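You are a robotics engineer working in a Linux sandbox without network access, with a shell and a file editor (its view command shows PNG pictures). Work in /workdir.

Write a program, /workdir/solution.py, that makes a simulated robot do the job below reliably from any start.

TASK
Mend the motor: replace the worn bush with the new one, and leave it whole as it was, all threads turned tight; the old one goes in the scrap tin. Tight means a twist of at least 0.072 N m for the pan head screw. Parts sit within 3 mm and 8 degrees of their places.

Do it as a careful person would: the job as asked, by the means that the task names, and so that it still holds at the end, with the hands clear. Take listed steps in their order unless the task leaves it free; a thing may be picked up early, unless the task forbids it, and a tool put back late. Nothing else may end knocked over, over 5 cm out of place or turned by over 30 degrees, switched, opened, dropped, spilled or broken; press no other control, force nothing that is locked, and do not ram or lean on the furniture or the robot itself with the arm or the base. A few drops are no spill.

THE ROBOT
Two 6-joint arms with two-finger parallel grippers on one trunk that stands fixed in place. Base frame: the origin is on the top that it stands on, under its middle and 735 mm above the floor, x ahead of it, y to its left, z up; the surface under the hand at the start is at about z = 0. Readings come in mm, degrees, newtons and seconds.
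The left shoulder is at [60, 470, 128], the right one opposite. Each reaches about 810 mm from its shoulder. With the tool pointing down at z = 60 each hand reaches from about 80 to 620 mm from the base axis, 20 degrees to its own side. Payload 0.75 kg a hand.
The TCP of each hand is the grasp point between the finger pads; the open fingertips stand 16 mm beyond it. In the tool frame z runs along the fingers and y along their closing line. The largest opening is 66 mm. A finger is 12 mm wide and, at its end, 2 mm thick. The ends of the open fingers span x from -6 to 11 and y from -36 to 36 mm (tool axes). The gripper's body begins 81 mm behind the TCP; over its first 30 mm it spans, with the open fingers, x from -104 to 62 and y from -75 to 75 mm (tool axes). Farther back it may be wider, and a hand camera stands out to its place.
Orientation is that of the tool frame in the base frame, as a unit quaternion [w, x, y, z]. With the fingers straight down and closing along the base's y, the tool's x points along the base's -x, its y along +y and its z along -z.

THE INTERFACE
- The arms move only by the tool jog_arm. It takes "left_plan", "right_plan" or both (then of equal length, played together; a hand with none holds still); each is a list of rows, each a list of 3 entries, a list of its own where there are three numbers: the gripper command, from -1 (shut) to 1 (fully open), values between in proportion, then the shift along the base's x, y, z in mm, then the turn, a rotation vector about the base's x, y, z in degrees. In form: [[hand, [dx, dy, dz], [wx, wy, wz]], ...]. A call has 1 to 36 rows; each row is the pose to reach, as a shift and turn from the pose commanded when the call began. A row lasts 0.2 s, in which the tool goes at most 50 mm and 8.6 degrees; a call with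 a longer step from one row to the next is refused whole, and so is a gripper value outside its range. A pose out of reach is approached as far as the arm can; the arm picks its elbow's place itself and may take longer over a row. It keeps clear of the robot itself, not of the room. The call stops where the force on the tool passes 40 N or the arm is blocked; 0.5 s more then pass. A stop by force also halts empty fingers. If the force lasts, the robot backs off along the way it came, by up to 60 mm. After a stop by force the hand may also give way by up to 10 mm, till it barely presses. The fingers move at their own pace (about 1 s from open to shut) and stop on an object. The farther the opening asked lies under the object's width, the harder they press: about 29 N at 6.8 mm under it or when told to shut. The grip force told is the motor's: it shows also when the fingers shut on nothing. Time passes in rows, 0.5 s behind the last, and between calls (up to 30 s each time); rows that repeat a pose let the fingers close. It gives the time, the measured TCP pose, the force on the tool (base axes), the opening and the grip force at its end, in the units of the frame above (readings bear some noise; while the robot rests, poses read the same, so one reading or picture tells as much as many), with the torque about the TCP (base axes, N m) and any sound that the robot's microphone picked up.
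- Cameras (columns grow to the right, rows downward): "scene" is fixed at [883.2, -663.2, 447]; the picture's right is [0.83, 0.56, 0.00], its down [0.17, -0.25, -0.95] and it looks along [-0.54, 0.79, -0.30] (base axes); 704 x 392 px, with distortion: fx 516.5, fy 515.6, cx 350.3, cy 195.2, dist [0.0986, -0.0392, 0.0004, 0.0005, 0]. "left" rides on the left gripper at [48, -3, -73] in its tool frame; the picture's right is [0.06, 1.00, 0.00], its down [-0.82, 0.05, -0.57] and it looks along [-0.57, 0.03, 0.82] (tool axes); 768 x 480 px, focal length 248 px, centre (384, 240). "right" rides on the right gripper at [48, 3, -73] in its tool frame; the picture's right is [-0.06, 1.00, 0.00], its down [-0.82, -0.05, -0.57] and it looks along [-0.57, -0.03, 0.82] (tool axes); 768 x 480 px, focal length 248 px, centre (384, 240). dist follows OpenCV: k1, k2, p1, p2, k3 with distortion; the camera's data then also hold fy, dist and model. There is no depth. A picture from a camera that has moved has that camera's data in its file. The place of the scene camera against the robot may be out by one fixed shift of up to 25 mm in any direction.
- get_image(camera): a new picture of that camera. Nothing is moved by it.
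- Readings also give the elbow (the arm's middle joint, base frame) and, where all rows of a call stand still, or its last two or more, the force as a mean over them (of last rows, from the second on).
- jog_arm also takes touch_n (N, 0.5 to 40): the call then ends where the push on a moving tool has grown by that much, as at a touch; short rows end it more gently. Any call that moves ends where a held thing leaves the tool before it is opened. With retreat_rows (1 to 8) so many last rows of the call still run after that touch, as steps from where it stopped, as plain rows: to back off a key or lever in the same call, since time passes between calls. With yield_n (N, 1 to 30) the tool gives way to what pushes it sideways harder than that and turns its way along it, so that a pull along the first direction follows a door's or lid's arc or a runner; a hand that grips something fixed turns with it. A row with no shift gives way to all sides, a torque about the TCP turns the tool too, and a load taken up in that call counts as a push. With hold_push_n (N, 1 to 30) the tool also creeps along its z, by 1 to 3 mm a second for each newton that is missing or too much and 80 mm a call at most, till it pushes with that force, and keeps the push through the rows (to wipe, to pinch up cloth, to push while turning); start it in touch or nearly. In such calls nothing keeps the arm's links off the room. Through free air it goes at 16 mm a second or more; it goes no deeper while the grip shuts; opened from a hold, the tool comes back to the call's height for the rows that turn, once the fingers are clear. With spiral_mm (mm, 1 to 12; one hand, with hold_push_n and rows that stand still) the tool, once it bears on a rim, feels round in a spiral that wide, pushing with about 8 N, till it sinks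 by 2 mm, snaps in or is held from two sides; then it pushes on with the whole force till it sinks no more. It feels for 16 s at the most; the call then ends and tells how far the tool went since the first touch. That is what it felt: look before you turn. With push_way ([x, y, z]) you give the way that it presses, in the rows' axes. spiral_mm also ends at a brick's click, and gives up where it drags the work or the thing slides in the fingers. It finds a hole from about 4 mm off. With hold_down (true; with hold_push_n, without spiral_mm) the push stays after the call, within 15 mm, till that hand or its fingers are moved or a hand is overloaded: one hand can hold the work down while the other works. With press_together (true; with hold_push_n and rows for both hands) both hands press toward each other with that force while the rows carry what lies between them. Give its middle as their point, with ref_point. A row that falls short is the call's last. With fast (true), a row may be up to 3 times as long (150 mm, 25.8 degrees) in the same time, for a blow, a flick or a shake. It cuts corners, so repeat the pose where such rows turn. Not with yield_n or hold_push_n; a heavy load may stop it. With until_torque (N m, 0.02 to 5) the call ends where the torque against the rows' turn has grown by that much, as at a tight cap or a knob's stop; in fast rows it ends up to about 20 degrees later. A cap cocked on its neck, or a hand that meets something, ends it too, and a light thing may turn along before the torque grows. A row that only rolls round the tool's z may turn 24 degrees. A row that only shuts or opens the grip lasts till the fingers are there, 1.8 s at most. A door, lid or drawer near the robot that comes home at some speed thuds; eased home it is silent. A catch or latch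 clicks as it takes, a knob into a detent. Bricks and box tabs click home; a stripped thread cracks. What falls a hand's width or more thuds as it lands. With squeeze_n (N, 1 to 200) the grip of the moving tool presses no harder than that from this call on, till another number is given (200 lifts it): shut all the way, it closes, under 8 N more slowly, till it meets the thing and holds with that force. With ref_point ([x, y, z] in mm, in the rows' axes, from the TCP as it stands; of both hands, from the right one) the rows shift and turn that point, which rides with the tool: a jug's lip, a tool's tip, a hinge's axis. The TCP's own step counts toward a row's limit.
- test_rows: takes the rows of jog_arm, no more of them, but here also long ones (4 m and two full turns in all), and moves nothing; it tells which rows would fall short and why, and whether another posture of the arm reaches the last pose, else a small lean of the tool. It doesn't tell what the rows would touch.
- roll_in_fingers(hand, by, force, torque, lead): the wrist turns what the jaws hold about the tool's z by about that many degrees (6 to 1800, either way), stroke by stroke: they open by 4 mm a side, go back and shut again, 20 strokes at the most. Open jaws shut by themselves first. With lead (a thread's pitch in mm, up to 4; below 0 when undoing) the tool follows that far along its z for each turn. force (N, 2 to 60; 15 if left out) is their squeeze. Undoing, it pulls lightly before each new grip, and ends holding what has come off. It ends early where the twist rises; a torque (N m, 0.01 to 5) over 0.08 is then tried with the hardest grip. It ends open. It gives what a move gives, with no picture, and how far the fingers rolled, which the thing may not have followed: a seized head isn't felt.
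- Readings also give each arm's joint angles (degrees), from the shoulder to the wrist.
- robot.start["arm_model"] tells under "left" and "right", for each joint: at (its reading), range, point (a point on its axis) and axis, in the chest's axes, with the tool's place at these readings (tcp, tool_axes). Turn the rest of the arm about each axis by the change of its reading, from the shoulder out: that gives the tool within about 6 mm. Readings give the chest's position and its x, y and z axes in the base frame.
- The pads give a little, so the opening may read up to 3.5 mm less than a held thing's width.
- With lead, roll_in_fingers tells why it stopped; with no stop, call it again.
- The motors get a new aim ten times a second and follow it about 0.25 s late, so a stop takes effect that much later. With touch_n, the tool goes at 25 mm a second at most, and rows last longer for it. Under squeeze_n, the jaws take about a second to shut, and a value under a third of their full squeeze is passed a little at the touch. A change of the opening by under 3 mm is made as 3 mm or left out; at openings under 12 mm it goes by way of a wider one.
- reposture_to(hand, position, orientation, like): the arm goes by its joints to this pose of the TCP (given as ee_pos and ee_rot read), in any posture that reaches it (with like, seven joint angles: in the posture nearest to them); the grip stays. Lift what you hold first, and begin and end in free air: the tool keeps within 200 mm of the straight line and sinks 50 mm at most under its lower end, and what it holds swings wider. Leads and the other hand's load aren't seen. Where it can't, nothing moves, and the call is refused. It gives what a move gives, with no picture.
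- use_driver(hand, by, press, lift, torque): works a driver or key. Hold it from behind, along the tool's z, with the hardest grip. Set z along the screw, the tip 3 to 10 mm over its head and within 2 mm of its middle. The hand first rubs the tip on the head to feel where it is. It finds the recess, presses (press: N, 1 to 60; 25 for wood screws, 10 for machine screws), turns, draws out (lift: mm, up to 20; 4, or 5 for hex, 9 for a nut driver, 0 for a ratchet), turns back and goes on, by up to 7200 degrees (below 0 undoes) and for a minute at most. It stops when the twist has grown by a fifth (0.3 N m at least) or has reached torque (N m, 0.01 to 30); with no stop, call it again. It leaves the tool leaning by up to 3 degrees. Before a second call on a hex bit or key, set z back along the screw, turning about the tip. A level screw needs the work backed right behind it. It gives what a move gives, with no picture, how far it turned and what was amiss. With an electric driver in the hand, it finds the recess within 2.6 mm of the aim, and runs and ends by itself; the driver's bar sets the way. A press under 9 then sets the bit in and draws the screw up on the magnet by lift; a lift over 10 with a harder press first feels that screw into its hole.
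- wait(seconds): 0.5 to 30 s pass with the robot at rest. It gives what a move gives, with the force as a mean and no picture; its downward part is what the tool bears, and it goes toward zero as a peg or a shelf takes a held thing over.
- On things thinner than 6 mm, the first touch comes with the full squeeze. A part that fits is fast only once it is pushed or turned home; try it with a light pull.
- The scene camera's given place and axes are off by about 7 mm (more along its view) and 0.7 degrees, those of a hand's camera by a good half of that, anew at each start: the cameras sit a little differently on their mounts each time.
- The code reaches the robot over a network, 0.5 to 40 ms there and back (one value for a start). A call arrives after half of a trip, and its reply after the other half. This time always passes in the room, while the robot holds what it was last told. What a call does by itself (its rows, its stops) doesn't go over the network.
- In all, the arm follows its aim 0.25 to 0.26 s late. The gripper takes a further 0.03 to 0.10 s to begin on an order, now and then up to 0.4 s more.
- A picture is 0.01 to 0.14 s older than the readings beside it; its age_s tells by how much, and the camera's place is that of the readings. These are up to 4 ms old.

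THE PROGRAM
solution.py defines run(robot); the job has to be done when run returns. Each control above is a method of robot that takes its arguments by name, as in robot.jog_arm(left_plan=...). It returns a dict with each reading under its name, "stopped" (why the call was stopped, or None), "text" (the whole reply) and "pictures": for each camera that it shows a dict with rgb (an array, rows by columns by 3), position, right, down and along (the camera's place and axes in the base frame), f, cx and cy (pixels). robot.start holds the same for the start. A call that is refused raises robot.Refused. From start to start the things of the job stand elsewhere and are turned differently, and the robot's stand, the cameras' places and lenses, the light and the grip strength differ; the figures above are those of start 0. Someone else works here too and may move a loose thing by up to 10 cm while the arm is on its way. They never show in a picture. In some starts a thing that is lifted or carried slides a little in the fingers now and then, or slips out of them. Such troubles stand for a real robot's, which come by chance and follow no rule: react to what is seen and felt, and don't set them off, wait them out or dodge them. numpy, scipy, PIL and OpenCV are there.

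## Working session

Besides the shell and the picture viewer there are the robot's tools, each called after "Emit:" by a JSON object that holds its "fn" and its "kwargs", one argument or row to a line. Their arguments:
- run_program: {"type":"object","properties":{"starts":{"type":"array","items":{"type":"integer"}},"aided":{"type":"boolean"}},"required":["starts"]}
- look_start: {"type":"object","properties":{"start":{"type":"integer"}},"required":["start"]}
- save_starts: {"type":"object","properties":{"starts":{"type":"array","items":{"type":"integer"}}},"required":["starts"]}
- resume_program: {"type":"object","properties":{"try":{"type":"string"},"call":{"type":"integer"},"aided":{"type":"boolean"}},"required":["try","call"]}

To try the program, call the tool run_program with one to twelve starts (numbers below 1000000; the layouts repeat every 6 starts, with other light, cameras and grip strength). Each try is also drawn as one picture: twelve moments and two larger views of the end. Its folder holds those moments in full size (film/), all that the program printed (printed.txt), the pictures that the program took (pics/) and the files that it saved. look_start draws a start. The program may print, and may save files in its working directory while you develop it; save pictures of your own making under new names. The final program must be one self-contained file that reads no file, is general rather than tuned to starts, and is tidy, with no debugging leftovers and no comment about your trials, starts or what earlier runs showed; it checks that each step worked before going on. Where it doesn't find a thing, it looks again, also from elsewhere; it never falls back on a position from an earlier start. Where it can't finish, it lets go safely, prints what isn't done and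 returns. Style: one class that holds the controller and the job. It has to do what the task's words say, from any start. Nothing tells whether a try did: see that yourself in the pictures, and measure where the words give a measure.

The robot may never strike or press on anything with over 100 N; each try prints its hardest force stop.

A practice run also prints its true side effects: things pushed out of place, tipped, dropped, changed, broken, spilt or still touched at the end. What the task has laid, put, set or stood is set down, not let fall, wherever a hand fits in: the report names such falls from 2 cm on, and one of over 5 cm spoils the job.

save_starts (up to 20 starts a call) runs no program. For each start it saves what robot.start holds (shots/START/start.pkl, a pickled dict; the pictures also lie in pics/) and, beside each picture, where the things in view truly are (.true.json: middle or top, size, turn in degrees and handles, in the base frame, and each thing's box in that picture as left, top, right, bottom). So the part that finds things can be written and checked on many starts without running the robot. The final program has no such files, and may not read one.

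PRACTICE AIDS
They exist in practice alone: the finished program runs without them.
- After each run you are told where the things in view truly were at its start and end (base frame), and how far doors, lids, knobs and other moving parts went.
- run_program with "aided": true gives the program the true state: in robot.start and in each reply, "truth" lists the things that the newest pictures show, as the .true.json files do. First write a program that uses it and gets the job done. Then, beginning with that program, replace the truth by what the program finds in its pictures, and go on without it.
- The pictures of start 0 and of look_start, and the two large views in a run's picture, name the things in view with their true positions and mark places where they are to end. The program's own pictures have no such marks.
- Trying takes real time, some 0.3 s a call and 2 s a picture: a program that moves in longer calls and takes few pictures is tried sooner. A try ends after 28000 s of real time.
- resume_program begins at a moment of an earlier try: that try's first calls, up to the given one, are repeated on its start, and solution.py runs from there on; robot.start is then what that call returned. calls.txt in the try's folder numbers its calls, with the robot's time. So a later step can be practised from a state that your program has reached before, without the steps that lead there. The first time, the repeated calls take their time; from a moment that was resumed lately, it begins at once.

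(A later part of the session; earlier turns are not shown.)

```bash
cd /workdir && sed -n 860,1320p dev/core.py
```

```text
                for outline in cv2.findContours(mask, cv2.RETR_EXTERNAL, cv2.CHAIN_APPROX_SIMPLE)[0]]

    def find_tin(self, view):
        """The middle of the red tin's floor, or None."""
        for outline in self.red_patches(view):
            middle, sides, _ = cv2.minAreaRect(outline)
            if np.abs(np.sort(sides) - TIN_SIZE).max() < 16 and cv2.contourArea(outline) > 0.75 * np.prod(TIN_SIZE):
                self.log("tin", np.array(middle), np.sort(sides), cv2.contourArea(outline))
                return np.r_[middle, TIN_FLOOR_Z]
        return None

    def tin_is_there(self, view, tin):
        """Whether the tin lies round a place, as far as the fingers let it be seen."""
        round_about = tin[:2] + polar(30, bearing(view["at"] - tin) + np.arange(-70, 71, 20))[:, :2]
        return any(all(cv2.pointPolygonTest(outline, point.tolist(), False) > 0 for point in round_about)
                   for outline in self.red_patches(view))

    # ---------------------------------------------------------------- screws

    def screw_place(self, angle):
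        return self.motor[:3] + polar(SCREW_CIRCLE, angle + self.motor[3])

    def rolled(self, aim, start, end, step=23):
        """An aim with the wrist rolling from one angle to another."""
        count = int(abs(end - start) / step) + 1
        return [np.r_[aim[:5], angle] for angle in np.linspace(start, end, count + 1)[1:]]

    def height_tap(self, hand, rise):
        """The shoulder's aim for one row that moves the tool up by about this much."""
        joints = self.joints[hand]
        step = rise / self.forward(hand, joints)[2][2, 1]
        band = self.band(hand, joints)[:, 1] + self.band_shift[hand][:, 1]
        return joints[1] + band.mean() + np.sign(step) * 0.6 * (band[1] - band[0]) + 1.4 * step

    def sight_cap(self, view):
        """Finds the cap on the motor. If it sits on the rim, the motor's place is taken from it."""
        found = self.find_cap(view, CAP_Z, self.motor[:3])
        self.log("cap moved", *(() if found is None else (found[0] - self.motor[:3], turn_of(found[1]), len(found[2]))))
        if found is not None and found[0][2] < CAP_Z + 2.8:
            self.motor[:2] = found[0][:2]
            self.motor[3] += wrap(bearing(found[1][:, 0]) - self.motor[3], 90)
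        return found

    def straddle_screw(self, hand, angle, risen):
        """Brings the open fingers down round a screw's head. Gives the joints and the lean there, and whether
        the screw lies behind the shaft, where the arm is stretched and the fingers have little room."""
        place = self.screw_place(angle)
        outward = unit((place - self.shoulder[hand]) * [1, 1, 0])
        far = (place - self.motor[:3]) @ outward > SCREW_CIRCLE / 2
        lean = self.least_lean(hand, place + UP, 593.0 if far else 583.0)
        middle = wrap(bearing(self.attitude(hand, place, lean).T @ (place - self.on_shaft(SHAFT_Z))), 180 if far else 360)
        self.set_gap(hand, 19)
        if np.linalg.norm((self.pose(hand)[0] - place)[:2]) > 12:
            self.rise(hand, CAP_Z + 60)
            self.travel(hand, place + 60 * UP, lean, middle)
            self.sight_cap(self.look(hand))
        place = self.screw_place(angle) + 0.1 * lean * outward
        near = place + (risen + 9) * UP
        axes = self.attitude(hand, near, max(lean, self.least_lean(hand, near)), middle)
        self.glide(hand, near, axes, step=12)
        self.settle(hand, near, axes, within=1.2, height=3.0)
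        axes = self.attitude(hand, place, lean, middle)
        low = place + (1.5 + risen / 2) * UP
        self.glide(hand, low, axes, step=3, free=False)
        offsets = self.errors[hand][:6]
        joints = self.inverse(hand, low - axes @ TIP, axes, self.joints[hand] + offsets)[0] - offsets
        self.log("screw", angle, place, lean, middle, self.pose(hand)[0] - place)
        return joints, lean, far

    def regrip(self, hand, rest, tap, gap):
        """Opens the fingers, rolls them back, taps them up or down if asked and shuts them on the head again."""
        aims = [self.aim[hand], np.r_[rest[:5], self.aim[hand][5]], *self.rolled(rest, self.aim[hand][5], rest[5])]
        if tap:
            aims += [np.r_[rest[0], self.height_tap(hand, tap), rest[2:]], rest]
        self.send(hand, aims + [rest] * 3, [15] * (len(aims) + 2) + [gap])
        return self.holds_head(hand) and self.reading[hand + "_gripper_force"] > 8.5

    def holds_head(self, hand):
        return 6.9 < self.gap(hand) < 10.5

    def leave_head(self, hand, roll):
        self.set_gap(hand, 15)
        self.send(hand, self.rolled(self.aim[hand], self.aim[hand][5], roll))
        self.set_gap(hand, 19)

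    def strokes(self, hand, angle, way, risen, hard):
        """Grips a screw's head anew for each stroke of the wrist, in (way 1) or out (-1), and gives the stroke's aims."""
        for _ in range(25):
            joints, lean, far = self.straddle_screw(hand, angle, risen)
            span = way * (44 if hard else 54 if far else 100)
            rest = joints + (self.band(hand, joints) + self.band_shift[hand]).mean(0)
            rest[1:3] += min(0.5, 0.15 + 0.035 * lean)
            rest[5] = joints[5] - span / 2
            floor, misses = CAP_Z + 7 * np.sin(np.radians(lean)), 0
            while misses < 2:
                over, room = self.pose(hand)[0][2] - floor, CAP_Z + 2.5 + 0.8 * risen - floor
                astray = over > 0.8 * room or (way > 0 and not far and over < 0.4)
                held = self.regrip(hand, rest, astray * (0.45 * room - over), 0 if hard else 5.5)
                self.log("  " if held else "miss", f"risen {risen:.1f}", self.pose(hand)[0] - self.screw_place(angle), self.gap(hand), self.reading[hand + "_gripper_force"])
                misses = 0 if held else misses + 1
                if held:
                    yield np.array(self.rolled(rest, rest[5], rest[5] + span, 4 if hard else 23))
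                    risen = np.clip(risen - (span - way * STROKE_LOSS) / 360 * PITCH, 0, THREAD_LENGTH)
            self.leave_head(hand, joints[5])
            self.rise(hand, CAP_Z + 24)
            self.sight_cap(self.look(hand))
        raise Unfinished("a screw's head could not be gripped")

    def spin_screw(self, hand, angle, way, total, risen):
        """Runs a loose screw in or out by so many degrees, with a light grip. Going in, that grip slips off
        once the head is down; going out, a stroke that loses the head counts for little."""
        for stroke in self.strokes(hand, angle, way, risen, hard=False):
            span = abs(stroke[-1, 5] - self.joints[hand][5])
            kept = self.send(hand, [*stroke, stroke[-1]])
            total -= span - STROKE_LOSS if kept or way > 0 else STROKE_LOSS
            if total <= 0:
                return self.leave_head(hand, stroke[:, 5].mean())

    def strain_screw(self, hand, angle, way, torque, tries):
        """Works a screw with the hardest grip till, twice running, it withstands a torque going in or gives
        way below it going out. Tells whether it did. A stroke that loses the head doesn't count."""
        running = 0
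        for count, stroke in enumerate(self.strokes(hand, angle, way, 0.0, hard=True), 1):
            self.log("  before", self.pose(hand)[0] - self.screw_place(angle))
            withstood = not self.send(hand, stroke, until_torque=torque)
            self.log("torque", torque, withstood, self.joints[hand][5] - stroke[0, 5], self.pose(hand)[0] - self.screw_place(angle), self.gap(hand))
            if self.holds_head(hand):
                running = running + 1 if withstood == (way > 0) else 0
                if withstood:
                    self.send(hand, self.rolled(stroke[-1], self.aim[hand][5], stroke[-1, 5], 3))
            if running == 2 or count == tries:
                self.leave_head(hand, stroke[:, 5].mean())
                return running == 2

    def undo_screw(self, hand, angle):
        if not self.strain_screw(hand, angle, -1, FIRM, 20):
            raise Unfinished("a screw does not come loose")
        self.spin_screw(hand, angle, -1, THREAD_TURN + 300, 0.0)

    def tighten_screw(self, hand, angle):
        self.spin_screw(hand, angle, 1, THREAD_TURN, THREAD_LENGTH)
        if not self.strain_screw(hand, angle, 1, FIRM, 50):
            raise Unfinished("a screw does not get tight")
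        self.strain_screw(hand, angle, 1, TIGHT, 10)

    # ---------------------------------------------------------------- handling

    def on_shaft(self, z):
        return np.r_[self.motor[:2], z]

    def beside_motor(self, shift):
        return np.r_[self.motor[:2] + shift, BOARD_Z]

    def in_tool(self, hand, place):
        position, axes = self.pose(hand, np.zeros(3))
        return axes.T @ (place - position)

    def is_at_shaft(self, ring):
        return np.linalg.norm(self.places[ring][:2] - self.motor[:2]) < ring.radius + 15

    def holds(self, hand, ring):
        return (1.5 if ring is SCREW_HEAD else 2 * ring.radius - 5) < self.gap(hand) < 2 * ring.radius + 2

    def grasp(self, hand, ring, place, depth, axes, point=PAD):
        """Lowers the open fingers so deep over a ring, to a place, and shuts them. Lets go again if they miss it.
        A hard grip closes no farther than its full force needs, so it can't seize the shaft in the ring's stead."""
        self.set_gap(hand, ring.opening)
        self.glide(hand, place + depth * UP, axes, point, step=12)
        self.settle(hand, place + depth * UP, axes, point, within=2.0, height=4.0)
        self.glide(hand, place, axes, point, step=4, free=False)
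        self.settle(hand, place, axes, point, within=1.0, height=0.9, tries=8)
        closed = 0 if ring.soft or ring is SCREW_HEAD else 2 * ring.radius - FULL_SQUEEZE
        self.set_gap(hand, closed, squeeze_n=3 if ring.soft else 200)
        if self.holds(hand, ring):
            self.load[hand] = ring
        else:
            self.log("GRASP MISSED", ring.name, self.gap(hand))
            self.let_go(hand, ring.opening)
        return self.load[hand] is ring

    def grasp_upright(self, hand, ring, foot, axes):
        return self.grasp(hand, ring, foot + (ring.hold + 0.5) * UP, ring.height + 4.5 - ring.hold, axes)

    def let_go(self, hand, gap=None):
        """Opens the fingers, lifts them clear, and notes where their load was left."""
        ring, place = self.load[hand], self.pose(hand)[0]
        if ring:
            self.load[hand], self.places[ring] = None, np.r_[place[:2], BOARD_Z]
        self.set_gap(hand, gap or ring.opening, squeeze_n=200)
        self.rise(hand, place[2] + 30)

    def bring(self, hand, point, way):
        """Carries a point of a held thing through poses."""
        for place, axes in way:
            if np.linalg.norm(place - self.pose(hand, point)[0]) > 5:
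                self.glide(hand, place, axes, point, step=18)
                self.log("brought", self.pose(hand, point)[0] - place)

    def land(self, hand, place, axes, point):
        """Lowers a point of a held thing till it bears on a place, and lets go."""
        self.bring(hand, point, [(place + 12 * UP, axes)])
        self.glide(hand, place - 2.5 * UP, axes, point, step=3, free=False)
        self.log("set down", self.load[hand].name, self.pose(hand, point)[0] - place, self.reading[hand + "_ft_force"])
        self.let_go(hand)

    def draw_off(self, hand, point, axes, clear):
        """Lifts a point of a held thing up the shaft, past a height. Tells whether it got there;
        if the thing sticks, takes it back down and lets go."""
        seat = self.pose(hand, point)[0]
        for extra in (10, 20):
            self.glide(hand, self.on_shaft(clear + extra), axes, point, step=6, free=False)
            self.log("drawn", self.pose(hand, point)[0] - self.on_shaft(clear), self.gap(hand))
            if self.pose(hand, point)[0][2] > clear:
                return True
        self.log("STUCK on shaft")
        self.glide(hand, seat, axes, point, step=6, free=False)
        self.let_go(hand)
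        return False

    def views_round(self, hand, middle):
        """Gives views from high up, first over a place and then from all round it."""
        self.set_gap(hand, FULL_GAP)
        for shift in SEARCH_SHIFTS:
            place = np.r_[middle[:2] + shift, SAFE_Z]
            if 280 < np.linalg.norm((place - self.shoulder[hand])[:2]) < 660 and place[0] > 300:
                self.go_over(hand, place, 5.0)
                yield self.look(hand)

    # ---------------------------------------------------------------- rings

    def lean_for(self, hand, ground, roll=0.0, least=RING_LEAN):
        """The least lean with which a hand reaches a place on the board and keeps clear of the motor, or None.
        Across the motor, where the arm comes near the leaflet, it goes only to the place for handing over."""
        across = (self.motor[1] - ground[1]) * np.sign(self.shoulder[hand][1])
        if across > 40 and np.linalg.norm(ground - self.beside_motor(HAND_OVER)) > 20:
            return None
        for lean in least + np.arange(0, 19, 6):
            x, y, z = ((self.on_shaft(-5) + MOTOR_OUTLINE - ground) @ self.attitude(hand, ground, lean, roll)).T
            fingers = (z < 0) & (np.abs(x - 3) < 25) & (np.abs(y) < 46)
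            body = (z < -97) & (x > -110) & (x < 70) & (np.abs(y) < 82)
            if lean >= self.least_lean(hand, ground, 570) and not np.any(fingers | body):
                return lean
        return None

    def grip_for(self, hand, ground, axis):
        """The lean and roll with which a hand has room to grip a thing across its axis, or None."""
        roll = wrap(bearing(ground - self.shoulder[hand]) - bearing(axis), 180)
        for roll, least in [(0.0, RING_LEAN)] if abs(axis[2]) > 0.5 else [(roll, 4.0), (wrap(roll + 180), 4.0)]:
            lean = self.lean_for(hand, ground, roll, least)
            if lean and abs(roll) < 160:
                return lean, roll
        return None

    def sight_ring(self, hand, ring, near):
        self.go_over(hand, np.r_[near[:2], LOW_Z], self.lean_for(hand, near))
        return self.find_ring(self.look(hand), ring, near, 25)

    def search_ring(self, hand, ring, middle):
        for view in self.views_round(hand, middle):
            found = self.find_ring(view, ring, np.r_[view["tcp"][:2], BOARD_Z], 150)
            if found and self.lean_for(hand, found[0]):
                found = self.sight_ring(hand, ring, found[0])
            if found and any(self.grip_for(each, *found) for each in HANDS):
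                return found
        raise Unfinished(f"the {ring.name} was not found where a hand has room to take it")

    def locate(self, hand, ring):
        """Finds a ring on the board: from close above where it was left, else from higher up and all round.
        Gives the ground under it and its axis."""
        self.set_gap(hand, FULL_GAP)
        near = self.places.get(ring)
        found = near is not None and self.lean_for(hand, near) and self.sight_ring(hand, ring, near)
        self.places[ring], axis = found or self.search_ring(hand, ring, self.beside_motor((-10, 200)) if near is None else near)
        return self.places[ring], axis

    def take_ring(self, hand, ring, foot, lean=RING_LEAN):
        """Grips a standing ring. Gives how it is held, or None."""
        if not self.grasp_upright(hand, ring, foot, self.attitude(hand, foot, lean)):
            return None
        view = self.look(hand)
        guess = foot - view["tool"][:, 1] * self.in_tool(hand, foot)[1]
        seen, _, share = self.fit_ring(view, ring, guess, [2, 2, 0.01, 0.01, 0.01])
        self.log("took", ring.name, self.in_tool(hand, guess), self.in_tool(hand, seen), share, self.gap(hand), self.reading[hand + "_gripper_force"])
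        return Held(ring, self.in_tool(hand, seen if share > 0.5 else guess) * [1, 0, 1], view["tool"].T @ UP)

    def is_staged(self, hand, ground, axis):
        return (np.linalg.norm(ground - self.beside_motor(STAGE[hand])) < 25
                and (axis[2] < -0.5 or abs(wrap(bearing(-axis) - STAGE_HEADING)) < 17))

    def move_to_stage(self, hand, ring, ground, axis, slant=(0, 0, 0)):
        """Takes a fallen thing from above and lays it on the hand's free place, its foot pointing along the heading."""
        grip, height = self.grip_for(hand, ground, axis), 0.25 * ring.radius * UP
        if grip is None:
            raise Unfinished(f"there is no room to take the fallen {ring.name}")
        self.go_over(hand, ground + 60 * UP, *grip)
        if self.grasp(hand, ring, ground + height, 2 * ring.radius + 3, turn(slant) @ self.attitude(hand, ground, *grip)):
            place, axes = self.beside_motor(STAGE[hand]), leaning(STAGE_HEADING, 6, 180 * (self.pose(hand)[1][:, 0] @ axis < 0))
            self.poise(hand, place, axes)
            self.land(hand, place + height, axes, PAD)

    def grasp_aslant(self, hand, ring, ground, axis):
        """Grips a staged thing with the tool slanted toward its foot: half a roll of the wrist then puts the foot down."""
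        axes = leaning(STAGE_HEADING if axis[2] else bearing(-axis), 48)
        self.set_gap(hand, ring.opening)
        self.poise(hand, ground, axes)
        return self.grasp(hand, ring, ground + (1 + ring.radius / 8) * UP, 2 * ring.radius + 3, axes, CORNER)

    def turn_over(self, hand, ring, ground, axis):
        """Brings a fallen ring a step nearer to standing: to the free place, and there a quarter turn over."""
        if not self.is_staged(hand, ground, axis):
            self.move_to_stage(hand, ring, ground, axis)
        elif self.grasp_aslant(hand, ring, ground, axis):
            middle = self.in_tool(hand, ground + ring.radius * UP) * [1, 0, 1]
            place, axes = self.beside_motor(STAGE[hand]) + ring.height / 2 * UP, leaning(STAGE_HEADING, 36, 180)
            self.poise(hand, place, axes)
            self.land(hand, place, axes, middle)

    def take_from_shaft(self, hand, ring):
        """Draws a ring off the shaft. Gives how it is held, or None if the fingers find none there."""
        misses = 0
        for _ in range(5):
            self.set_gap(hand, ring.opening)
            height = self.height_on_shaft(self.sight_shaft(hand), ring)
            held = self.take_ring(hand, ring, self.on_shaft(ring.seat if misses == 2 else height))
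            misses += held is None
            if misses == 3 or (held and self.draw_off(hand, held.foot, None, SHAFT_Z + 5)):
                return held
        raise Unfinished(f"the {ring.name} does not come off the shaft")

    def pick_up(self, hand, ring):
        """Takes a ring from the shaft or from the board. If it has fallen over, stands it up first;
        if this hand has no room there, the other hands it over."""
        other = HANDS[hand == "left"]
        held = ring in self.places and self.is_at_shaft(ring) and self.take_from_shaft(hand, ring)
        for _ in range(10):
            if held:
                return held
            ground, axis = self.locate(hand, ring)
            grip = self.grip_for(hand, ground, axis)
            if grip and axis is UP:
                held = self.take_ring(hand, ring, ground, grip[0])
            elif grip:
                self.turn_over(hand, ring, ground, axis)
            elif self.grip_for(other, ground, axis):
                self.withdraw(hand)
                self.hand_over(other, ring)
            else:
                break
        raise Unfinished(f"the {ring.name} could not be gripped")

    def upright(self, hand, axis, place, roll=0.0):
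        """The tool's axes over a place that put a held thing's axis upright."""
        axes = self.attitude(hand, place, 0.0, roll)
        normal = np.cross(axes @ axis, UP)
        return turn(unit(normal + 1e-12) * np.degrees(np.arcsin(np.linalg.norm(normal)))) @ axes

    def carry(self, hand, held, place):
        """Carries a ring up, across and down till its foot is at a place."""
        height = CLEAR_Z if self.must_keep_high(hand, place) else BOARD_Z + 46
        way = (np.r_[self.pose(hand, held.foot)[0][:2], height], np.r_[place[:2], height], place)
        self.bring(hand, held.foot, [(each, self.upright(hand, held.axis, each)) for each in way])

    def set_down(self, hand, held, place):
        self.carry(hand, held, place + 12 * UP)
        self.land(hand, place, self.upright(hand, held.axis, place), held.foot)

    def lay_out(self, hand, ring, shift):
        """Takes a ring to a place on the board, and sees that it stands there."""
        for _ in range(5):
            with suppress(Slipped):
                held = self.pick_up(hand, ring)
                self.set_down(hand, held, self.beside_motor(shift))
                ground, axis = self.locate(hand, ring)
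                if axis is UP and np.linalg.norm(ground - self.beside_motor(shift)) < 15:
                    return
        raise Unfinished(f"the {ring.name} could not be laid out")

    def take_off(self, hand, ring):
        self.places[ring] = self.on_shaft(BOARD_Z)
        self.lay_out(hand, ring, LAYOUT[ring])

    def hand_over(self, hand, ring):
        """Moves a ring from the hand's own side of the board to where the other hand reaches it."""
        self.lay_out(hand, ring, HAND_OVER)
        self.withdraw(hand)

    def sight_shaft(self, hand, lean=RING_LEAN, roll=0.0):
        back = unit((self.shoulder[hand] - self.motor[:3]) * [1, 1, 0])
        for short, height in ((0, 20), (15, 20), (30, 20), (0, 40), (45, 35)):
            self.go_over(hand, self.on_shaft(SHAFT_Z + height) + short * back, lean, roll)
            view = self.look(hand)
            if self.sight_posts(view):
                return view
        raise Unfinished("the open motor was not made out")

    def has_slid(self, view, held):
        expected, axis = view["tcp"] + view["tool"] @ held.foot, view["tool"] @ held.axis
        foot, seen_axis, share = self.fit_ring(view, held.ring, expected, [2, 2, 0.01, 3, 3], axis)
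        top = held.ring.height * (seen_axis - axis) + foot - expected
        self.log("in hand", held.ring.name, foot - expected, top, np.degrees(seen_axis - axis), share)
        return np.linalg.norm(top) > 2.0

    def slide_on(self, hand, held):
        """Threads a held ring on the shaft and lowers it to its seat. Tells whether the hand got there."""
        ring, axes = held.ring, self.upright(hand, held.axis, self.motor[:3])
        bore = held.foot + ring.lead * held.axis
        view = self.look(hand)
        self.sight_posts(view)
        if self.has_slid(view, held):
            return False
        self.glide(hand, self.on_shaft(SHAFT_Z + 4), axes, bore, step=5, free=False)
        self.settle(hand, self.on_shaft(SHAFT_Z + 3), axes, bore, within=0.5, height=1.5, tries=10)
        if not self.press_down(hand, self.on_shaft(SHAFT_Z - 8), axes, bore, SHAFT_Z - 5, (0.8, 1.2, 1.6, 2.0)):
            return False
        self.glide(hand, self.on_shaft(ring.seat + 10), axes, held.foot, step=6, free=False)
        return self.press_down(hand, self.on_shaft(ring.seat - 3), axes, held.foot, ring.seat + 2.5, (0.6, 1.0, 1.4))

    def seat(self, hand, held, snaps):
        """Pushes a ring home, lets go and looks whether it sits; the retainer must have snapped in or lie low.
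        Tells whether it sits, or has stuck on the way."""
        ring = held.ring
        for _ in range(5):
            if held:
                if not ring.soft:
                    self.push_home(hand)
                self.let_go(hand)
            view = self.sight_shaft(hand)
            if self.height_on_shaft(view, ring) > ring.seat:
                return False
            foot, _, share = self.fit_ring(view, ring, self.on_shaft(ring.seat), [0.3, 0.3, 4, 0.01, 0.01])
            self.log("SEATED", ring.name, foot - self.on_shaft(ring.seat), share, self.snaps - snaps)
            if foot[2] - ring.seat < (1.4 if ring is RETAINER and self.snaps == snaps else 4.5):
                return True
            held = self.take_ring(hand, ring, self.on_shaft(foot[2]))
            if held:
                self.glide(hand, self.on_shaft(ring.seat - 3), None, held.foot, step=2.5, free=False)
        raise Unfinished(f"the {ring.name} does not go home")

    def put_on(self, hand, ring):
        """Takes a ring from the board and seats it on the shaft. If it won't go on, takes a new grip on the board."""
        for _ in range(6):
            with suppress(Slipped):
                if self.is_at_shaft(ring):
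                    self.lay_out(hand, ring, LAYOUT[ring])
                held, snaps = self.pick_up(hand, ring), self.snaps
                self.carry(hand, held, self.on_shaft(CLEAR_Z))
                if not self.slide_on(hand, held):
                    self.log("AGAIN", ring.name)
                    self.glide(hand, self.on_shaft(CLEAR_Z), None, held.foot, step=6, free=False)
                    self.set_down(hand, held, self.beside_motor(LAYOUT[ring]))
                elif self.seat(hand, held, snaps):
                    return
        raise Unfinished(f"the {ring.name} does not go on the shaft")

    def locate_tin(self, hand):
        for view in self.views_round(hand, self.beside_motor((-30, 280))):
            tin = self.find_tin(view)
            if tin is not None:
                return tin
        raise Unfinished("the scrap tin was not found")
```

```bash
cd /workdir && sed -n 1320,1780p dev/core.py
```

```text
    def scrap(self, hand, ring):
        """Stands a ring in the tin, once the tin's floor is seen below it."""
        for _ in range(5):
            tin = self.locate_tin(hand)
            with suppress(Slipped):
                held = self.pick_up(hand, ring)
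                self.carry(hand, held, tin + 40 * UP)
                self.set_down(hand, held, tin if self.tin_is_there(self.look(hand), tin) else self.beside_motor(LAYOUT[ring]))
            if np.linalg.norm((self.places[ring] - tin)[:2]) < min(TIN_SIZE) / 2 - ring.radius:
                return self.withdraw(hand)
        raise Unfinished(f"the {ring.name} could not be put in the tin")

    # ---------------------------------------------------------------- cap

    def cap_in_hand(self, view, cap):
        """Corrects the place and axes of the held cap's top in the tool's frame by its vents."""
        top, axes = view["tcp"] + view["tool"] @ cap.top, view["tool"] @ cap.axes
        found = self.find_cap(view, top[2], top)
        if found is None:
            self.log("cap in hand not seen")
            return cap
        seen = found[1] @ about_z(90 * round(wrap(bearing(axes[:, 0]) - bearing(found[1][:, 0])) / 90))
        self.log("cap in hand", found[0] - top, turn_of(seen @ axes.T), len(found[2]))
        return Cap(view["tool"].T @ (found[0] - view["tcp"]), view["tool"].T @ seen)

    def cap_yaw(self, hand, place, seen=None):
        """The yaw that the cap has at a place, as it swings with the arm; or the nearest one that fits the axes seen."""
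        yaw = self.motor[3] + bearing(place - self.shoulder[hand]) - bearing(self.motor[:3] - self.shoulder[hand])
        return yaw if seen is None else yaw + wrap(bearing(seen[:, 0]) - yaw, 90)

    def grip_cap(self, hand, top, yaw):
        """Grips the cap by its boss. Gives how it is held, or None."""
        if not self.grasp_upright(hand, BOSS, top, self.facing_out(hand, top, CAP_LEAN)):
            return None
        view = self.look(hand)
        return self.cap_in_hand(view, Cap(self.in_tool(hand, top), view["tool"].T @ about_z(yaw)))

    def carry_cap(self, hand, cap, top):
        """Carries the cap over the shaft's height till its top is at a place. Gives the tool's axes there."""
        (origin, first), last = self.pose(hand, cap.top), about_z(self.cap_yaw(hand, top)) @ cap.axes.T
        self.bring(hand, cap.top, [(np.r_[origin[:2], CAP_CLEAR_Z], first), (np.r_[top[:2], CAP_CLEAR_Z], last), (top, last)])
        return last

    def locate_cap(self, hand):
        """Finds the cap on the board: from close above where it was left, else from higher up and all round.
        Gives its top's middle and its yaw."""
        level = BOARD_Z + CAP_HEIGHT
        near = np.r_[self.places[BOSS][:2], level]
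        search = self.views_round(hand, near)
        while True:
            if near is not None and np.linalg.norm(near[:2] - self.motor[:2]) > 120:
                self.set_gap(hand, BOSS.opening)
                self.go_over(hand, near + 65 * UP, CAP_LEAN, CAP_ROLL)
                found = self.find_cap(self.look(hand), level, near)
                if found is not None and abs(found[0][2] - level) < 12:
                    self.places[BOSS] = np.r_[found[0][:2], BOARD_Z]
                    return np.r_[found[0][:2], level], self.cap_yaw(hand, near, found[1])
            view = next(search, None)
            if view is None:
                raise Unfinished("the cap was not found standing on the board")
            found = self.find_cap(view, level)
            near = None if found is None else np.r_[found[0][:2], level]

    def sight_cap_from_above(self, hand):
        """The middle and axes of the cap's top and the angles of its standing screws, or None if it isn't on the motor."""
        for gap, short in ((BOSS.opening, 0), (FULL_GAP, 25), (FULL_GAP, 50)):
            self.set_gap(hand, gap)
            self.go_over(hand, self.on_shaft(SHAFT_Z + 20) + polar(short, bearing(self.shoulder[hand] - self.motor[:3])), CAP_LEAN, CAP_ROLL)
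            view = self.look(hand)
            found = self.sight_cap(view)
            if found:
                return *found[:2], self.standing_screws(view)
        return None

    def lift_cap(self, hand):
        """Lifts the cap off the motor, its loose screws hanging in it; if the motor hangs on, undoes them further.
        Gives how the cap is held, or None if it is not on the motor."""
        for _ in range(4):
            found = self.sight_cap_from_above(hand)
            if found is None:
                return None
            cap = self.grip_cap(hand, found[0], self.cap_yaw(hand, self.motor[:3], found[1]))
            if cap is None:
                continue
            top, axes = self.pose(hand, cap.top)
            self.glide(hand, top + 16 * UP, axes, cap.top, step=3, free=False)
            self.log("cap lift", self.pose(hand, cap.top)[0] - top, self.reading[hand + "_ft_force"])
            if self.pose(hand, cap.top)[0][2] < top[2] + 11:
                self.glide(hand, top - UP, axes, cap.top, step=3, free=False)
                self.let_go(hand)
                for angle in found[2]:
                    self.spin_screw(hand, angle, -1, 500, THREAD_LENGTH - 1)
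            elif self.draw_off(hand, cap.top, about_z(self.motor[3]) @ cap.axes.T, CAP_CLEAR_Z - 6):
                return cap
        raise Unfinished("the cap does not come off")

    def stand_cap(self, hand, cap):
        top = self.beside_motor(LAYOUT[BOSS]) + CAP_HEIGHT * UP
        self.land(hand, top, self.carry_cap(hand, cap, top + 12 * UP), cap.top)

    def park_cap(self, hand):
        """Takes the cap from the motor, or from wherever it has got to, and sees that it stands on its place."""
        for _ in range(6):
            with suppress(Slipped):
                cap = self.is_at_shaft(BOSS) and self.lift_cap(hand)
                if not cap:
                    top, yaw = self.locate_cap(hand)
                    if np.linalg.norm(self.places[BOSS] - self.beside_motor(LAYOUT[BOSS])) < 18:
                        return top
                    cap = self.grip_cap(hand, top, yaw)
                if cap:
                    self.stand_cap(hand, cap)
        raise Unfinished("the cap could not be laid out")

    def take_cap_off(self, hand):
        self.places[BOSS] = self.on_shaft(BOARD_Z)
        self.park_cap(hand)

    def sight_screw(self, hand, near, reach):
        return self.find_screw(self.look_down(hand, near, 130), near, reach)

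    def search_screw(self, hand):
        for view in self.views_round(hand, self.beside_motor((20, -190))):
            found = self.find_screw(view, np.r_[view["tcp"][:2], BOARD_Z], 130)
            if found and self.lean_for(hand, found[0], CAP_ROLL, 13.0) == 13.0:
                found = self.sight_screw(hand, found[0], 24)
                if found:
                    return found
        raise Unfinished("a screw that fell out of the cap was not found")

    def take_stray(self, hand, ground, axis):
        """Moves a screw off the cap's top, slanting clear of the boss; close beside that, it is gripped by its ends."""
        across, outward = np.cross(UP, axis), (ground - self.places[BOSS]) * [1, 1, 0]
        slant = 12 * np.cross(UP, unit(outward))
        if np.linalg.norm(outward + [10 * across, -10 * across], axis=1).min() > 24:
            self.move_to_stage(hand, SCREW_HEAD, ground - 2 * axis, axis, slant)
        else:
            self.move_to_stage(hand, SCREW_ENDS, ground - SCREW_LENGTH / 2 * axis, across, slant)

    def insert_screw(self, hand, ground, axis, hole):
        """Takes a staged screw by its head and hangs it in a hole of the parked cap."""
        if not self.grasp_aslant(hand, SCREW_HEAD, ground, axis):
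            return
        axis = unit(self.pose(hand)[1].T @ (axis + 0.17 * UP) * [1, 0, 1])
        tip = self.in_tool(hand, ground + SCREW_HEAD.radius * UP) * [1, 0, 1] - (SCREW_LENGTH + 2) * axis
        self.log("screw in hand", tip, axis, self.gap(hand))
        axes = self.upright(hand, axis, hole, CAP_ROLL)
        self.poise(hand, hole, axes)
        found = self.find_cap(self.look(hand), hole[2], self.places[BOSS])
        if found is not None:
            hole = min(found[0] + polar(SCREW_CIRCLE, SCREW_ANGLES) @ found[1].T, key=lambda each: np.linalg.norm(each - hole))
        self.glide(hand, hole + 4 * UP, axes, tip, step=8, free=False)
        self.settle(hand, hole + 3 * UP, axes, tip, within=0.5, height=1.5, tries=10)
        if self.press_down(hand, hole - 4 * UP, axes, tip, hole[2] - 2, (0.8, 1.3, 1.8, 2.3)):
            self.press_down(hand, hole - 10 * UP, axes, tip, hole[2] - 7, (0.8, 1.3))
        self.let_go(hand)

    def restore_screws(self, hand):
        """Sees that a screw hangs in each hole of the parked cap, and puts back any that has been thrown out."""
        for _ in range(24):
            with suppress(Slipped):
                near = self.places[BOSS] + CAP_HEIGHT * UP
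                view = self.look_down(hand, near, 145)
                found = self.find_cap(view, near[2], near)
                if found is None or np.linalg.norm(found[0] - near) > 12:
                    self.park_cap(hand)
                    continue
                holes, stray = self.survey_cap(view, *found[:2])
                if not holes and not stray:
                    return
                lying = holes and self.sight_screw(hand, self.beside_motor(STAGE[hand]), 40)
                if stray and not lying:
                    self.take_stray(hand, *stray)
                    continue
                lying = lying or self.search_screw(hand)
                if self.is_staged(hand, *lying):
                    self.insert_screw(hand, *lying, holes[0])
                else:
                    self.move_to_stage(hand, SCREW_HEAD, *lying)
        raise Unfinished("a screw that fell out of the cap could not be put back")

    def screw_heads(self, view, feet, axis):
        """How far each screw's head is seen from where it is expected, and whether it was seen at all."""
        offsets, shares = [], []
        for foot in feet:
            fits = [self.fit_ring(view, SCREW_HEAD, foot + start, [1.5, 1.5, 0.01, 0.01, 0.01], axis)
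                    for start in np.r_[[[0, 0, 0]], polar(1.3, [0, 120, 240])]]
            seen, _, share = max(fits, key=lambda fit: fit[2])
            offsets.append(seen - foot)
            shares.append(share)
        self.log("heads", np.array(offsets)[:, :2].round(1).tolist(), np.array(shares))
        return np.array(offsets), np.array(shares) > 0.7

    def screw_tips(self, view, cap):
        """The middle and axes of the tips of the screws that hang in the cap's wide holes, in the tool's frame."""
        top, axes = view["tcp"] + view["tool"] @ cap.top, view["tool"] @ cap.axes
        holes = polar(SCREW_CIRCLE, SCREW_ANGLES)
        offsets, seen = self.screw_heads(view, top + holes @ axes.T, axes[:, 2])
        offsets = offsets @ axes * seen[:, None] * [1, 1, 0]

        def misses(values):
            return np.linalg.norm(offsets - np.r_[values[:2], 0] - np.radians(values[2]) * np.cross(UP, holes), axis=1) * seen

        values = least_squares(lambda v: np.r_[misses(v) ** 2, 0.05 * v], np.zeros(3)).x
        self.log("pattern", values, misses(values))
        return cap.top + cap.axes @ np.r_[values[:2], -SCREW_LENGTH], cap.axes @ about_z(values[2])

    def watch_cap(self, hand):
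        """Brings a hand's camera level with the cap, where it sees all four screws against the room, and looks."""
        side = self.motor[3] + 90 * np.sign(self.shoulder[hand][1])
        axes = leaning(side + 210, 80)
        camera = self.motor[:3] + polar(135, side, 11)
        self.set_gap(hand, 4)
        self.glide(hand, camera - 70 * axes[:, 2] + 30 * UP, axes, CAMERA_AT[hand], step=20)
        self.glide(hand, camera, axes, CAMERA_AT[hand], step=10)
        self.settle(hand, camera, axes, CAMERA_AT[hand], within=2.0, height=1.5, tries=8)
        return self.look(hand)

    def stop_watching(self, hand):
        place = self.pose(hand, CAMERA_AT[hand])[0]
        self.glide(hand, self.pose(hand)[0] + polar(80, bearing(place - self.motor[:3]), 40))
        self.glide(hand, self.resting_place(hand), self.attitude(hand, self.resting_place(hand)))

    def hover_cap(self, hand, tips, pattern):
        """Settles the screws' tips just over the posts, slanted against the tilt that dipping them will bring.
        Taps can't undo a wrong slant, so after too many the cap is brought down anew."""
        place = self.on_shaft(POST_Z + 5.5)
        axes = turn(0.9 * unit(np.cross(place - self.shoulder[hand], UP))) @ about_z(self.motor[3]) @ pattern.T
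        for attempt in range(4):
            if attempt:
                self.glide(hand, place + 14 * UP, axes, tips, step=5, free=False)
                self.glide(hand, place + 2 * UP, axes, tips, step=3, free=False)
            if self.settle(hand, place, axes, tips, within=0.9, height=2.0, angle=1.2, tries=8):
                return

    def dip_cap(self, hand, tips, pattern):
        """Lowers the cap by the smallest taps of the shoulder till its screws reach into the posts.
        While their tips are still clear, the wrist keeps them over the holes."""
        rest, eagerness = self.aim[hand].copy(), 0.5
        for _ in range(30):
            middle, axes = self.pose(hand, tips)
            levels = middle[2] + polar(SCREW_CIRCLE, SCREW_ANGLES) @ (axes @ pattern)[2]
            self.log("tap", eagerness, middle - self.on_shaft(POST_Z), wrap(bearing(axes @ pattern[:, 0]) - self.motor[3]), np.ptp(levels))
            if levels.max() < POST_Z - 2.6:
                return
            joints = self.joints[hand]
            if levels.min() > POST_Z:
                position, _, jacobian = self.forward(hand, joints + self.errors[hand][:6])
                lever = jacobian[:3, 3:] + np.radians(np.cross(jacobian[3:, 3:].T, middle - position)).T
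                miss = np.r_[self.motor[:2] - middle[:2], wrap(self.motor[3] - bearing(axes @ pattern[:, 0]))]
                rest[3:] += 0.4 * np.linalg.solve(np.r_[lever[:2], jacobian[5:, 3:]], miss)
            rest[1] = joints[1] + (self.band(hand, joints) + self.band_shift[hand]).mean(0)[1]
            self.send(hand, [np.r_[rest[0], self.height_tap(hand, -eagerness), rest[2:]], rest.copy()])
            sunk = middle[2] - self.pose(hand, tips)[0][2]
            eagerness += 0.5 * (int(sunk < 0.5) - int(sunk > 1.8))

    def head_heights(self, hand, cap, empty):
        """How high each screw stands over the held cap: seen from the side, by what it hides of an empty view.
        Also gives the places of their holes."""
        view = self.look(empty["hand"])
        now, room = (cv2.GaussianBlur(np.log(each["rgb"] + 25), (0, 0), 0.7) for each in (view, empty))
        now -= np.median((now - room)[np.abs(room.mean(2) - 4.9) < 0.5], axis=0)
        darkest, brightest = cv2.erode(room, None), cv2.dilate(room, None)
        top, axes = self.pose(hand, cap.top)
        holes = top + polar(SCREW_CIRCLE, SCREW_ANGLES) @ (axes @ cap.axes).T
        across, levels = unit(np.cross(UP, top - view["at"])), np.arange(0, 11, 0.25)

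        def hidden(middle, half_width):
            cut = middle + np.arange(-half_width, half_width + 0.1, 0.25)[:, None] * across + levels[:, None, None] * UP
            seen, behind = colours(now, project(view, cut)), project(empty, cut - view["at"] + empty["at"])
            change = np.maximum(seen - colours(brightest, behind), colours(darkest, behind) - seen).max(2)
            return (change > 0.12).astype(np.float32)

        boss = np.where(np.abs(np.arange(-19, 19.1, 0.25)) < 16.5, 1.0, -1.0)
        aside = np.correlate(hidden(top, 25)[levels > 7].mean(0) - 0.5, boss).argmax() / 4 - 6
        heights = [np.max(levels * (cv2.blur(hidden(hole + aside * across, 3.5), (9, 3)).max(1) > 0.6)) for hole in holes]
        self.log("heights", np.array(heights), holes[:, 2] - CAP_Z, aside)
        return np.array(heights), holes

    def enter_screws(self, hand, cap, empty):
        """Dips the cap till each screw is in its post; one that has missed it is pushed up and stands proud.
        Gives how the cap is held, or None."""
        for _ in range(3):
            view = self.look(hand)
            cap = self.cap_in_hand(view, cap)
            tips, pattern = self.screw_tips(view, cap)
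            self.hover_cap(hand, tips, pattern)
            hanging, holes = self.head_heights(hand, cap, empty)
            unraised = hanging[np.linalg.norm(holes - empty["at"], axis=1).argsort()[:2]].min()
            self.dip_cap(hand, tips, pattern)
            heights, holes = self.head_heights(hand, cap, empty)
            seats = holes[:, 2] + heights - unraised
            entered, missed = np.maximum(holes[:, 2], CAP_Z + THREAD_LENGTH), POST_Z + SCREW_LENGTH
            self.log("VERDICT", seats - entered, missed - entered)
            if np.all((seats > holes[:, 2] - 2) & (seats < (entered + missed) / 2 + 0.2)):
                return cap
            self.send(hand, [np.r_[self.aim[hand][0], self.height_tap(hand, 7), self.aim[hand][2:]]])
        return None

    def work_cap_down(self, hand, cap):
        """Stirs the held cap, lightly at first and then bearing on it, till its skirt drops over the motor's rim."""
        axes, limit = about_z(self.motor[3]) @ cap.axes.T, CAP_Z + 0.7
        self.press_down(hand, self.on_shaft(CAP_Z - 3), axes, cap.top, limit, (0.6, 1.0))
        for step in range(24):
            self.log("working", self.pose(hand, cap.top)[0] - self.on_shaft(CAP_Z), self.reading[hand + "_ft_force"])
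            if self.pose(hand, cap.top)[0][2] < limit:
                return
            self.follow(hand, [(self.on_shaft(CAP_Z - 4) + polar(1.4 + step / 20, 45 * step), axes)], cap.top, free=False)

    def seat_cap(self, hand, cap):
        """Works the cap home, lets go and looks whether it sits low and level. Tells whether its screws all stand."""
        for _ in range(4):
            if cap:
                with suppress(Slipped):
                    self.work_cap_down(hand, cap)
                    self.let_go(hand)
            found = self.sight_cap_from_above(hand)
            if found and len(found[2]) < len(SCREW_ANGLES):
                return False
            if found and found[0][2] < CAP_Z + 1.0 and np.linalg.norm(turn_of(found[1])[:2]) < 1.1:
                return True
            cap = self.grip_cap(hand, self.motor[:3], self.motor[3])
        raise Unfinished("the cap does not go home")

    def lower_cap(self, hand, helper, cap):
        """Lowers the held cap over the shaft while the other hand's camera watches its screws enter their posts.
        Gives how the cap is held then, or None if they did not."""
        try:
            empty = self.watch_cap(helper)
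            cap = self.cap_in_hand(self.look(hand), cap)
            self.glide(hand, self.on_shaft(CAP_Z + 21), about_z(self.motor[3]) @ cap.axes.T, cap.top, step=8, free=False)
            return self.enter_screws(hand, cap, empty)
        finally:
            self.stop_watching(helper)

    def put_cap_on(self, hand, helper):
        """Takes the cap from the board and seats it on the motor, with each screw in its post."""
        for attempt in range(6):
            with suppress(Slipped):
                if attempt:
                    self.park_cap(hand)
                self.restore_screws(hand)
                self.set_gap(hand, BOSS.opening)
                self.sight_shaft(hand, CAP_LEAN, CAP_ROLL)
                cap = self.grip_cap(hand, *self.locate_cap(hand))
                if cap is None:
                    continue
                axes = self.carry_cap(hand, cap, self.on_shaft(CAP_CLEAR_Z))
                entered = self.lower_cap(hand, helper, cap)
                if entered and self.seat_cap(hand, entered):
                    return
                if not entered and self.draw_off(hand, cap.top, axes, CAP_CLEAR_Z - 6):
                    self.stand_cap(hand, cap)
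        raise Unfinished("the cap's screws could not be brought into their posts")

    # ---------------------------------------------------------------- survey

    def find_motor(self):
        for x, y in LOOKOUTS:
            self.travel("right", np.array([x, y, SAFE_Z]), 8.0, 0.0)
            found = self.find_cap(self.look("right"), CAP_Z)
            self.log("lookout", x, y, None if found is None else (found[0], len(found[2])))
            if found is not None and len(found[2]) >= 20:
                return np.r_[found[0][:2], CAP_Z, bearing(found[1][:, 0])]
        raise Unfinished("the motor was not found")

    def learn_arm(self, hand, motor):
        """Calibrates an arm from its fingertips over the bare board and from views of the cap."""
        side = np.sign(self.shoulder[hand][1])
        for dx, dy, z in ((-40, 200, 90), (-20, 240, 70), (-60, 170, 70), (0, 200, 110), (-50, 260, 60), (-30, 180, 130)):
            place = np.r_[motor[:2] + [dx, side * (dy - 20 * (side + 1))], z]
            self.travel(hand, np.r_[place[:2], max(z, self.pose(hand)[0][2])], 0.0, 0.0)
            self.travel(hand, place, 0.0, 0.0)
            view = self.look(hand)
            corners = self.find_fingertips(view)
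            self.log("fingertips", hand, corners is not None)
            if corners is not None:
                break
        else:
            raise Unfinished(f"the {hand} camera does not make out the fingertips")
        self.wood[hand] = np.median(hue(tones(view, np.r_[view["tcp"][:2], BOARD_Z] + level_grid(15, 3))), (0, 1))
        fingertips, sightings = [(view, corners)], []
        self.calibrate(hand, fingertips, sightings, motor)
        self.rise(hand, SAFE_Z, step=25.0)
        back = unit((self.shoulder[hand] - motor[:3]) * [1, 1, 0])
        for short, height, lean, roll in CAP_VIEWS[hand]:
            self.travel(hand, motor[:3] + short * back + height * UP, lean, roll)
            view = self.look(hand)
            found = self.find_cap(view, CAP_Z, motor[:3])
            self.log("  vents", None if found is None else len(found[2]))
            if found is not None:
                sightings.append((view, found[2], found[3]))
                motor = self.calibrate(hand, fingertips, sightings, motor)
        if len(sightings) < 4:
            raise Unfinished(f"the {hand} camera does not make out the cap")
        return motor

    def survey(self):
        """Calibrates both arms on the motor, and swings them about their bases till they agree on its place."""
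        for hand in HANDS:
            self.fix_aim(hand)
        self.withdraw("left")
        right = self.learn_arm("right", self.find_motor())
        self.withdraw("right")
        left = self.learn_arm("left", right)
        self.withdraw("left")
        arms = {"left": left[:3] - self.shoulder["left"], "right": right[:3] - self.shoulder["right"]}
        swings = np.degrees(np.linalg.solve(np.c_[np.cross(UP, arms["left"]), np.cross(arms["right"], UP)][:2], (right - left)[:2]))
        for hand, swing in zip(HANDS, swings):
            self.errors[hand][0] += swing * self.chain[hand]["axes"][0, 2]
        self.motor = np.r_[self.shoulder["right"] + about_z(swings[1]) @ arms["right"], right[3] + swings[1]]
        self.log("SURVEY", swings, self.motor)

    # ---------------------------------------------------------------- the job

    def steps(self):
        """The job in its order: what each step is called, its method and its arguments."""
        screws = list(enumerate(SCREW_ANGLES, 1))
        return [
            ("find the motor", self.survey),
            *((f"undo screw {number}", self.undo_screw, "right", angle) for number, angle in screws),
            ("take the cap off", self.take_cap_off, "right"),
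            *((f"take the {ring.name} off", self.take_off, "right", ring) for ring in (SLINGER, RETAINER, FELT, WORN_BUSH)),
            ("make way for the left hand", self.withdraw, "right"),
            ("put the worn bush in the scrap tin", self.scrap, "left", WORN_BUSH),
            ("fetch the new bush", self.hand_over, "left", NEW_BUSH),
            *((f"put the {ring.name} on", self.put_on, "right", ring) for ring in (NEW_BUSH, FELT, RETAINER, SLINGER)),
            ("put the cap on", self.put_cap_on, "right", "left"),
            *((f"tighten screw {number}", self.tighten_screw, "right", angle) for number, angle in screws),
            ("take the hand away", self.withdraw, "right")]

    def stand_down(self, hand):
        """Lowers what a hand holds till it bears on something, lets go of it and withdraws."""
        try:
            if self.load[hand]:
                place, lean = self.pose(hand)[0], self.lean_and_roll(hand)[0]
                for z in np.arange(place[2] - 6, BOARD_Z - 6, -6):
                    self.travel(hand, np.r_[place[:2], z], lean, step=3, free=False)
                    if self.pose(hand)[0][2] > z + 7:
                        break
            self.let_go(hand, self.gap(hand) + 10)
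            self.withdraw(hand)
        except (Unfinished, self.robot.Refused) as reason:
            print(f"The {hand} hand is not clear: {reason}.")

    def mend(self):
        steps = self.steps()
        for done, (_, method, *arguments) in enumerate(steps):
            try:
                method(*arguments)
            except (Unfinished, self.robot.Refused) as reason:
                for hand in HANDS:
                    self.stand_down(hand)
                print(f"Stopped: {reason}. Not done: {'; '.join(step[0] for step in steps[done:])}.")
                return
        print("The new bush is in, the motor is whole with its screws tight, and the worn bush is in the scrap tin.")


def run(robot):
    MotorRepair(robot).mend()
```

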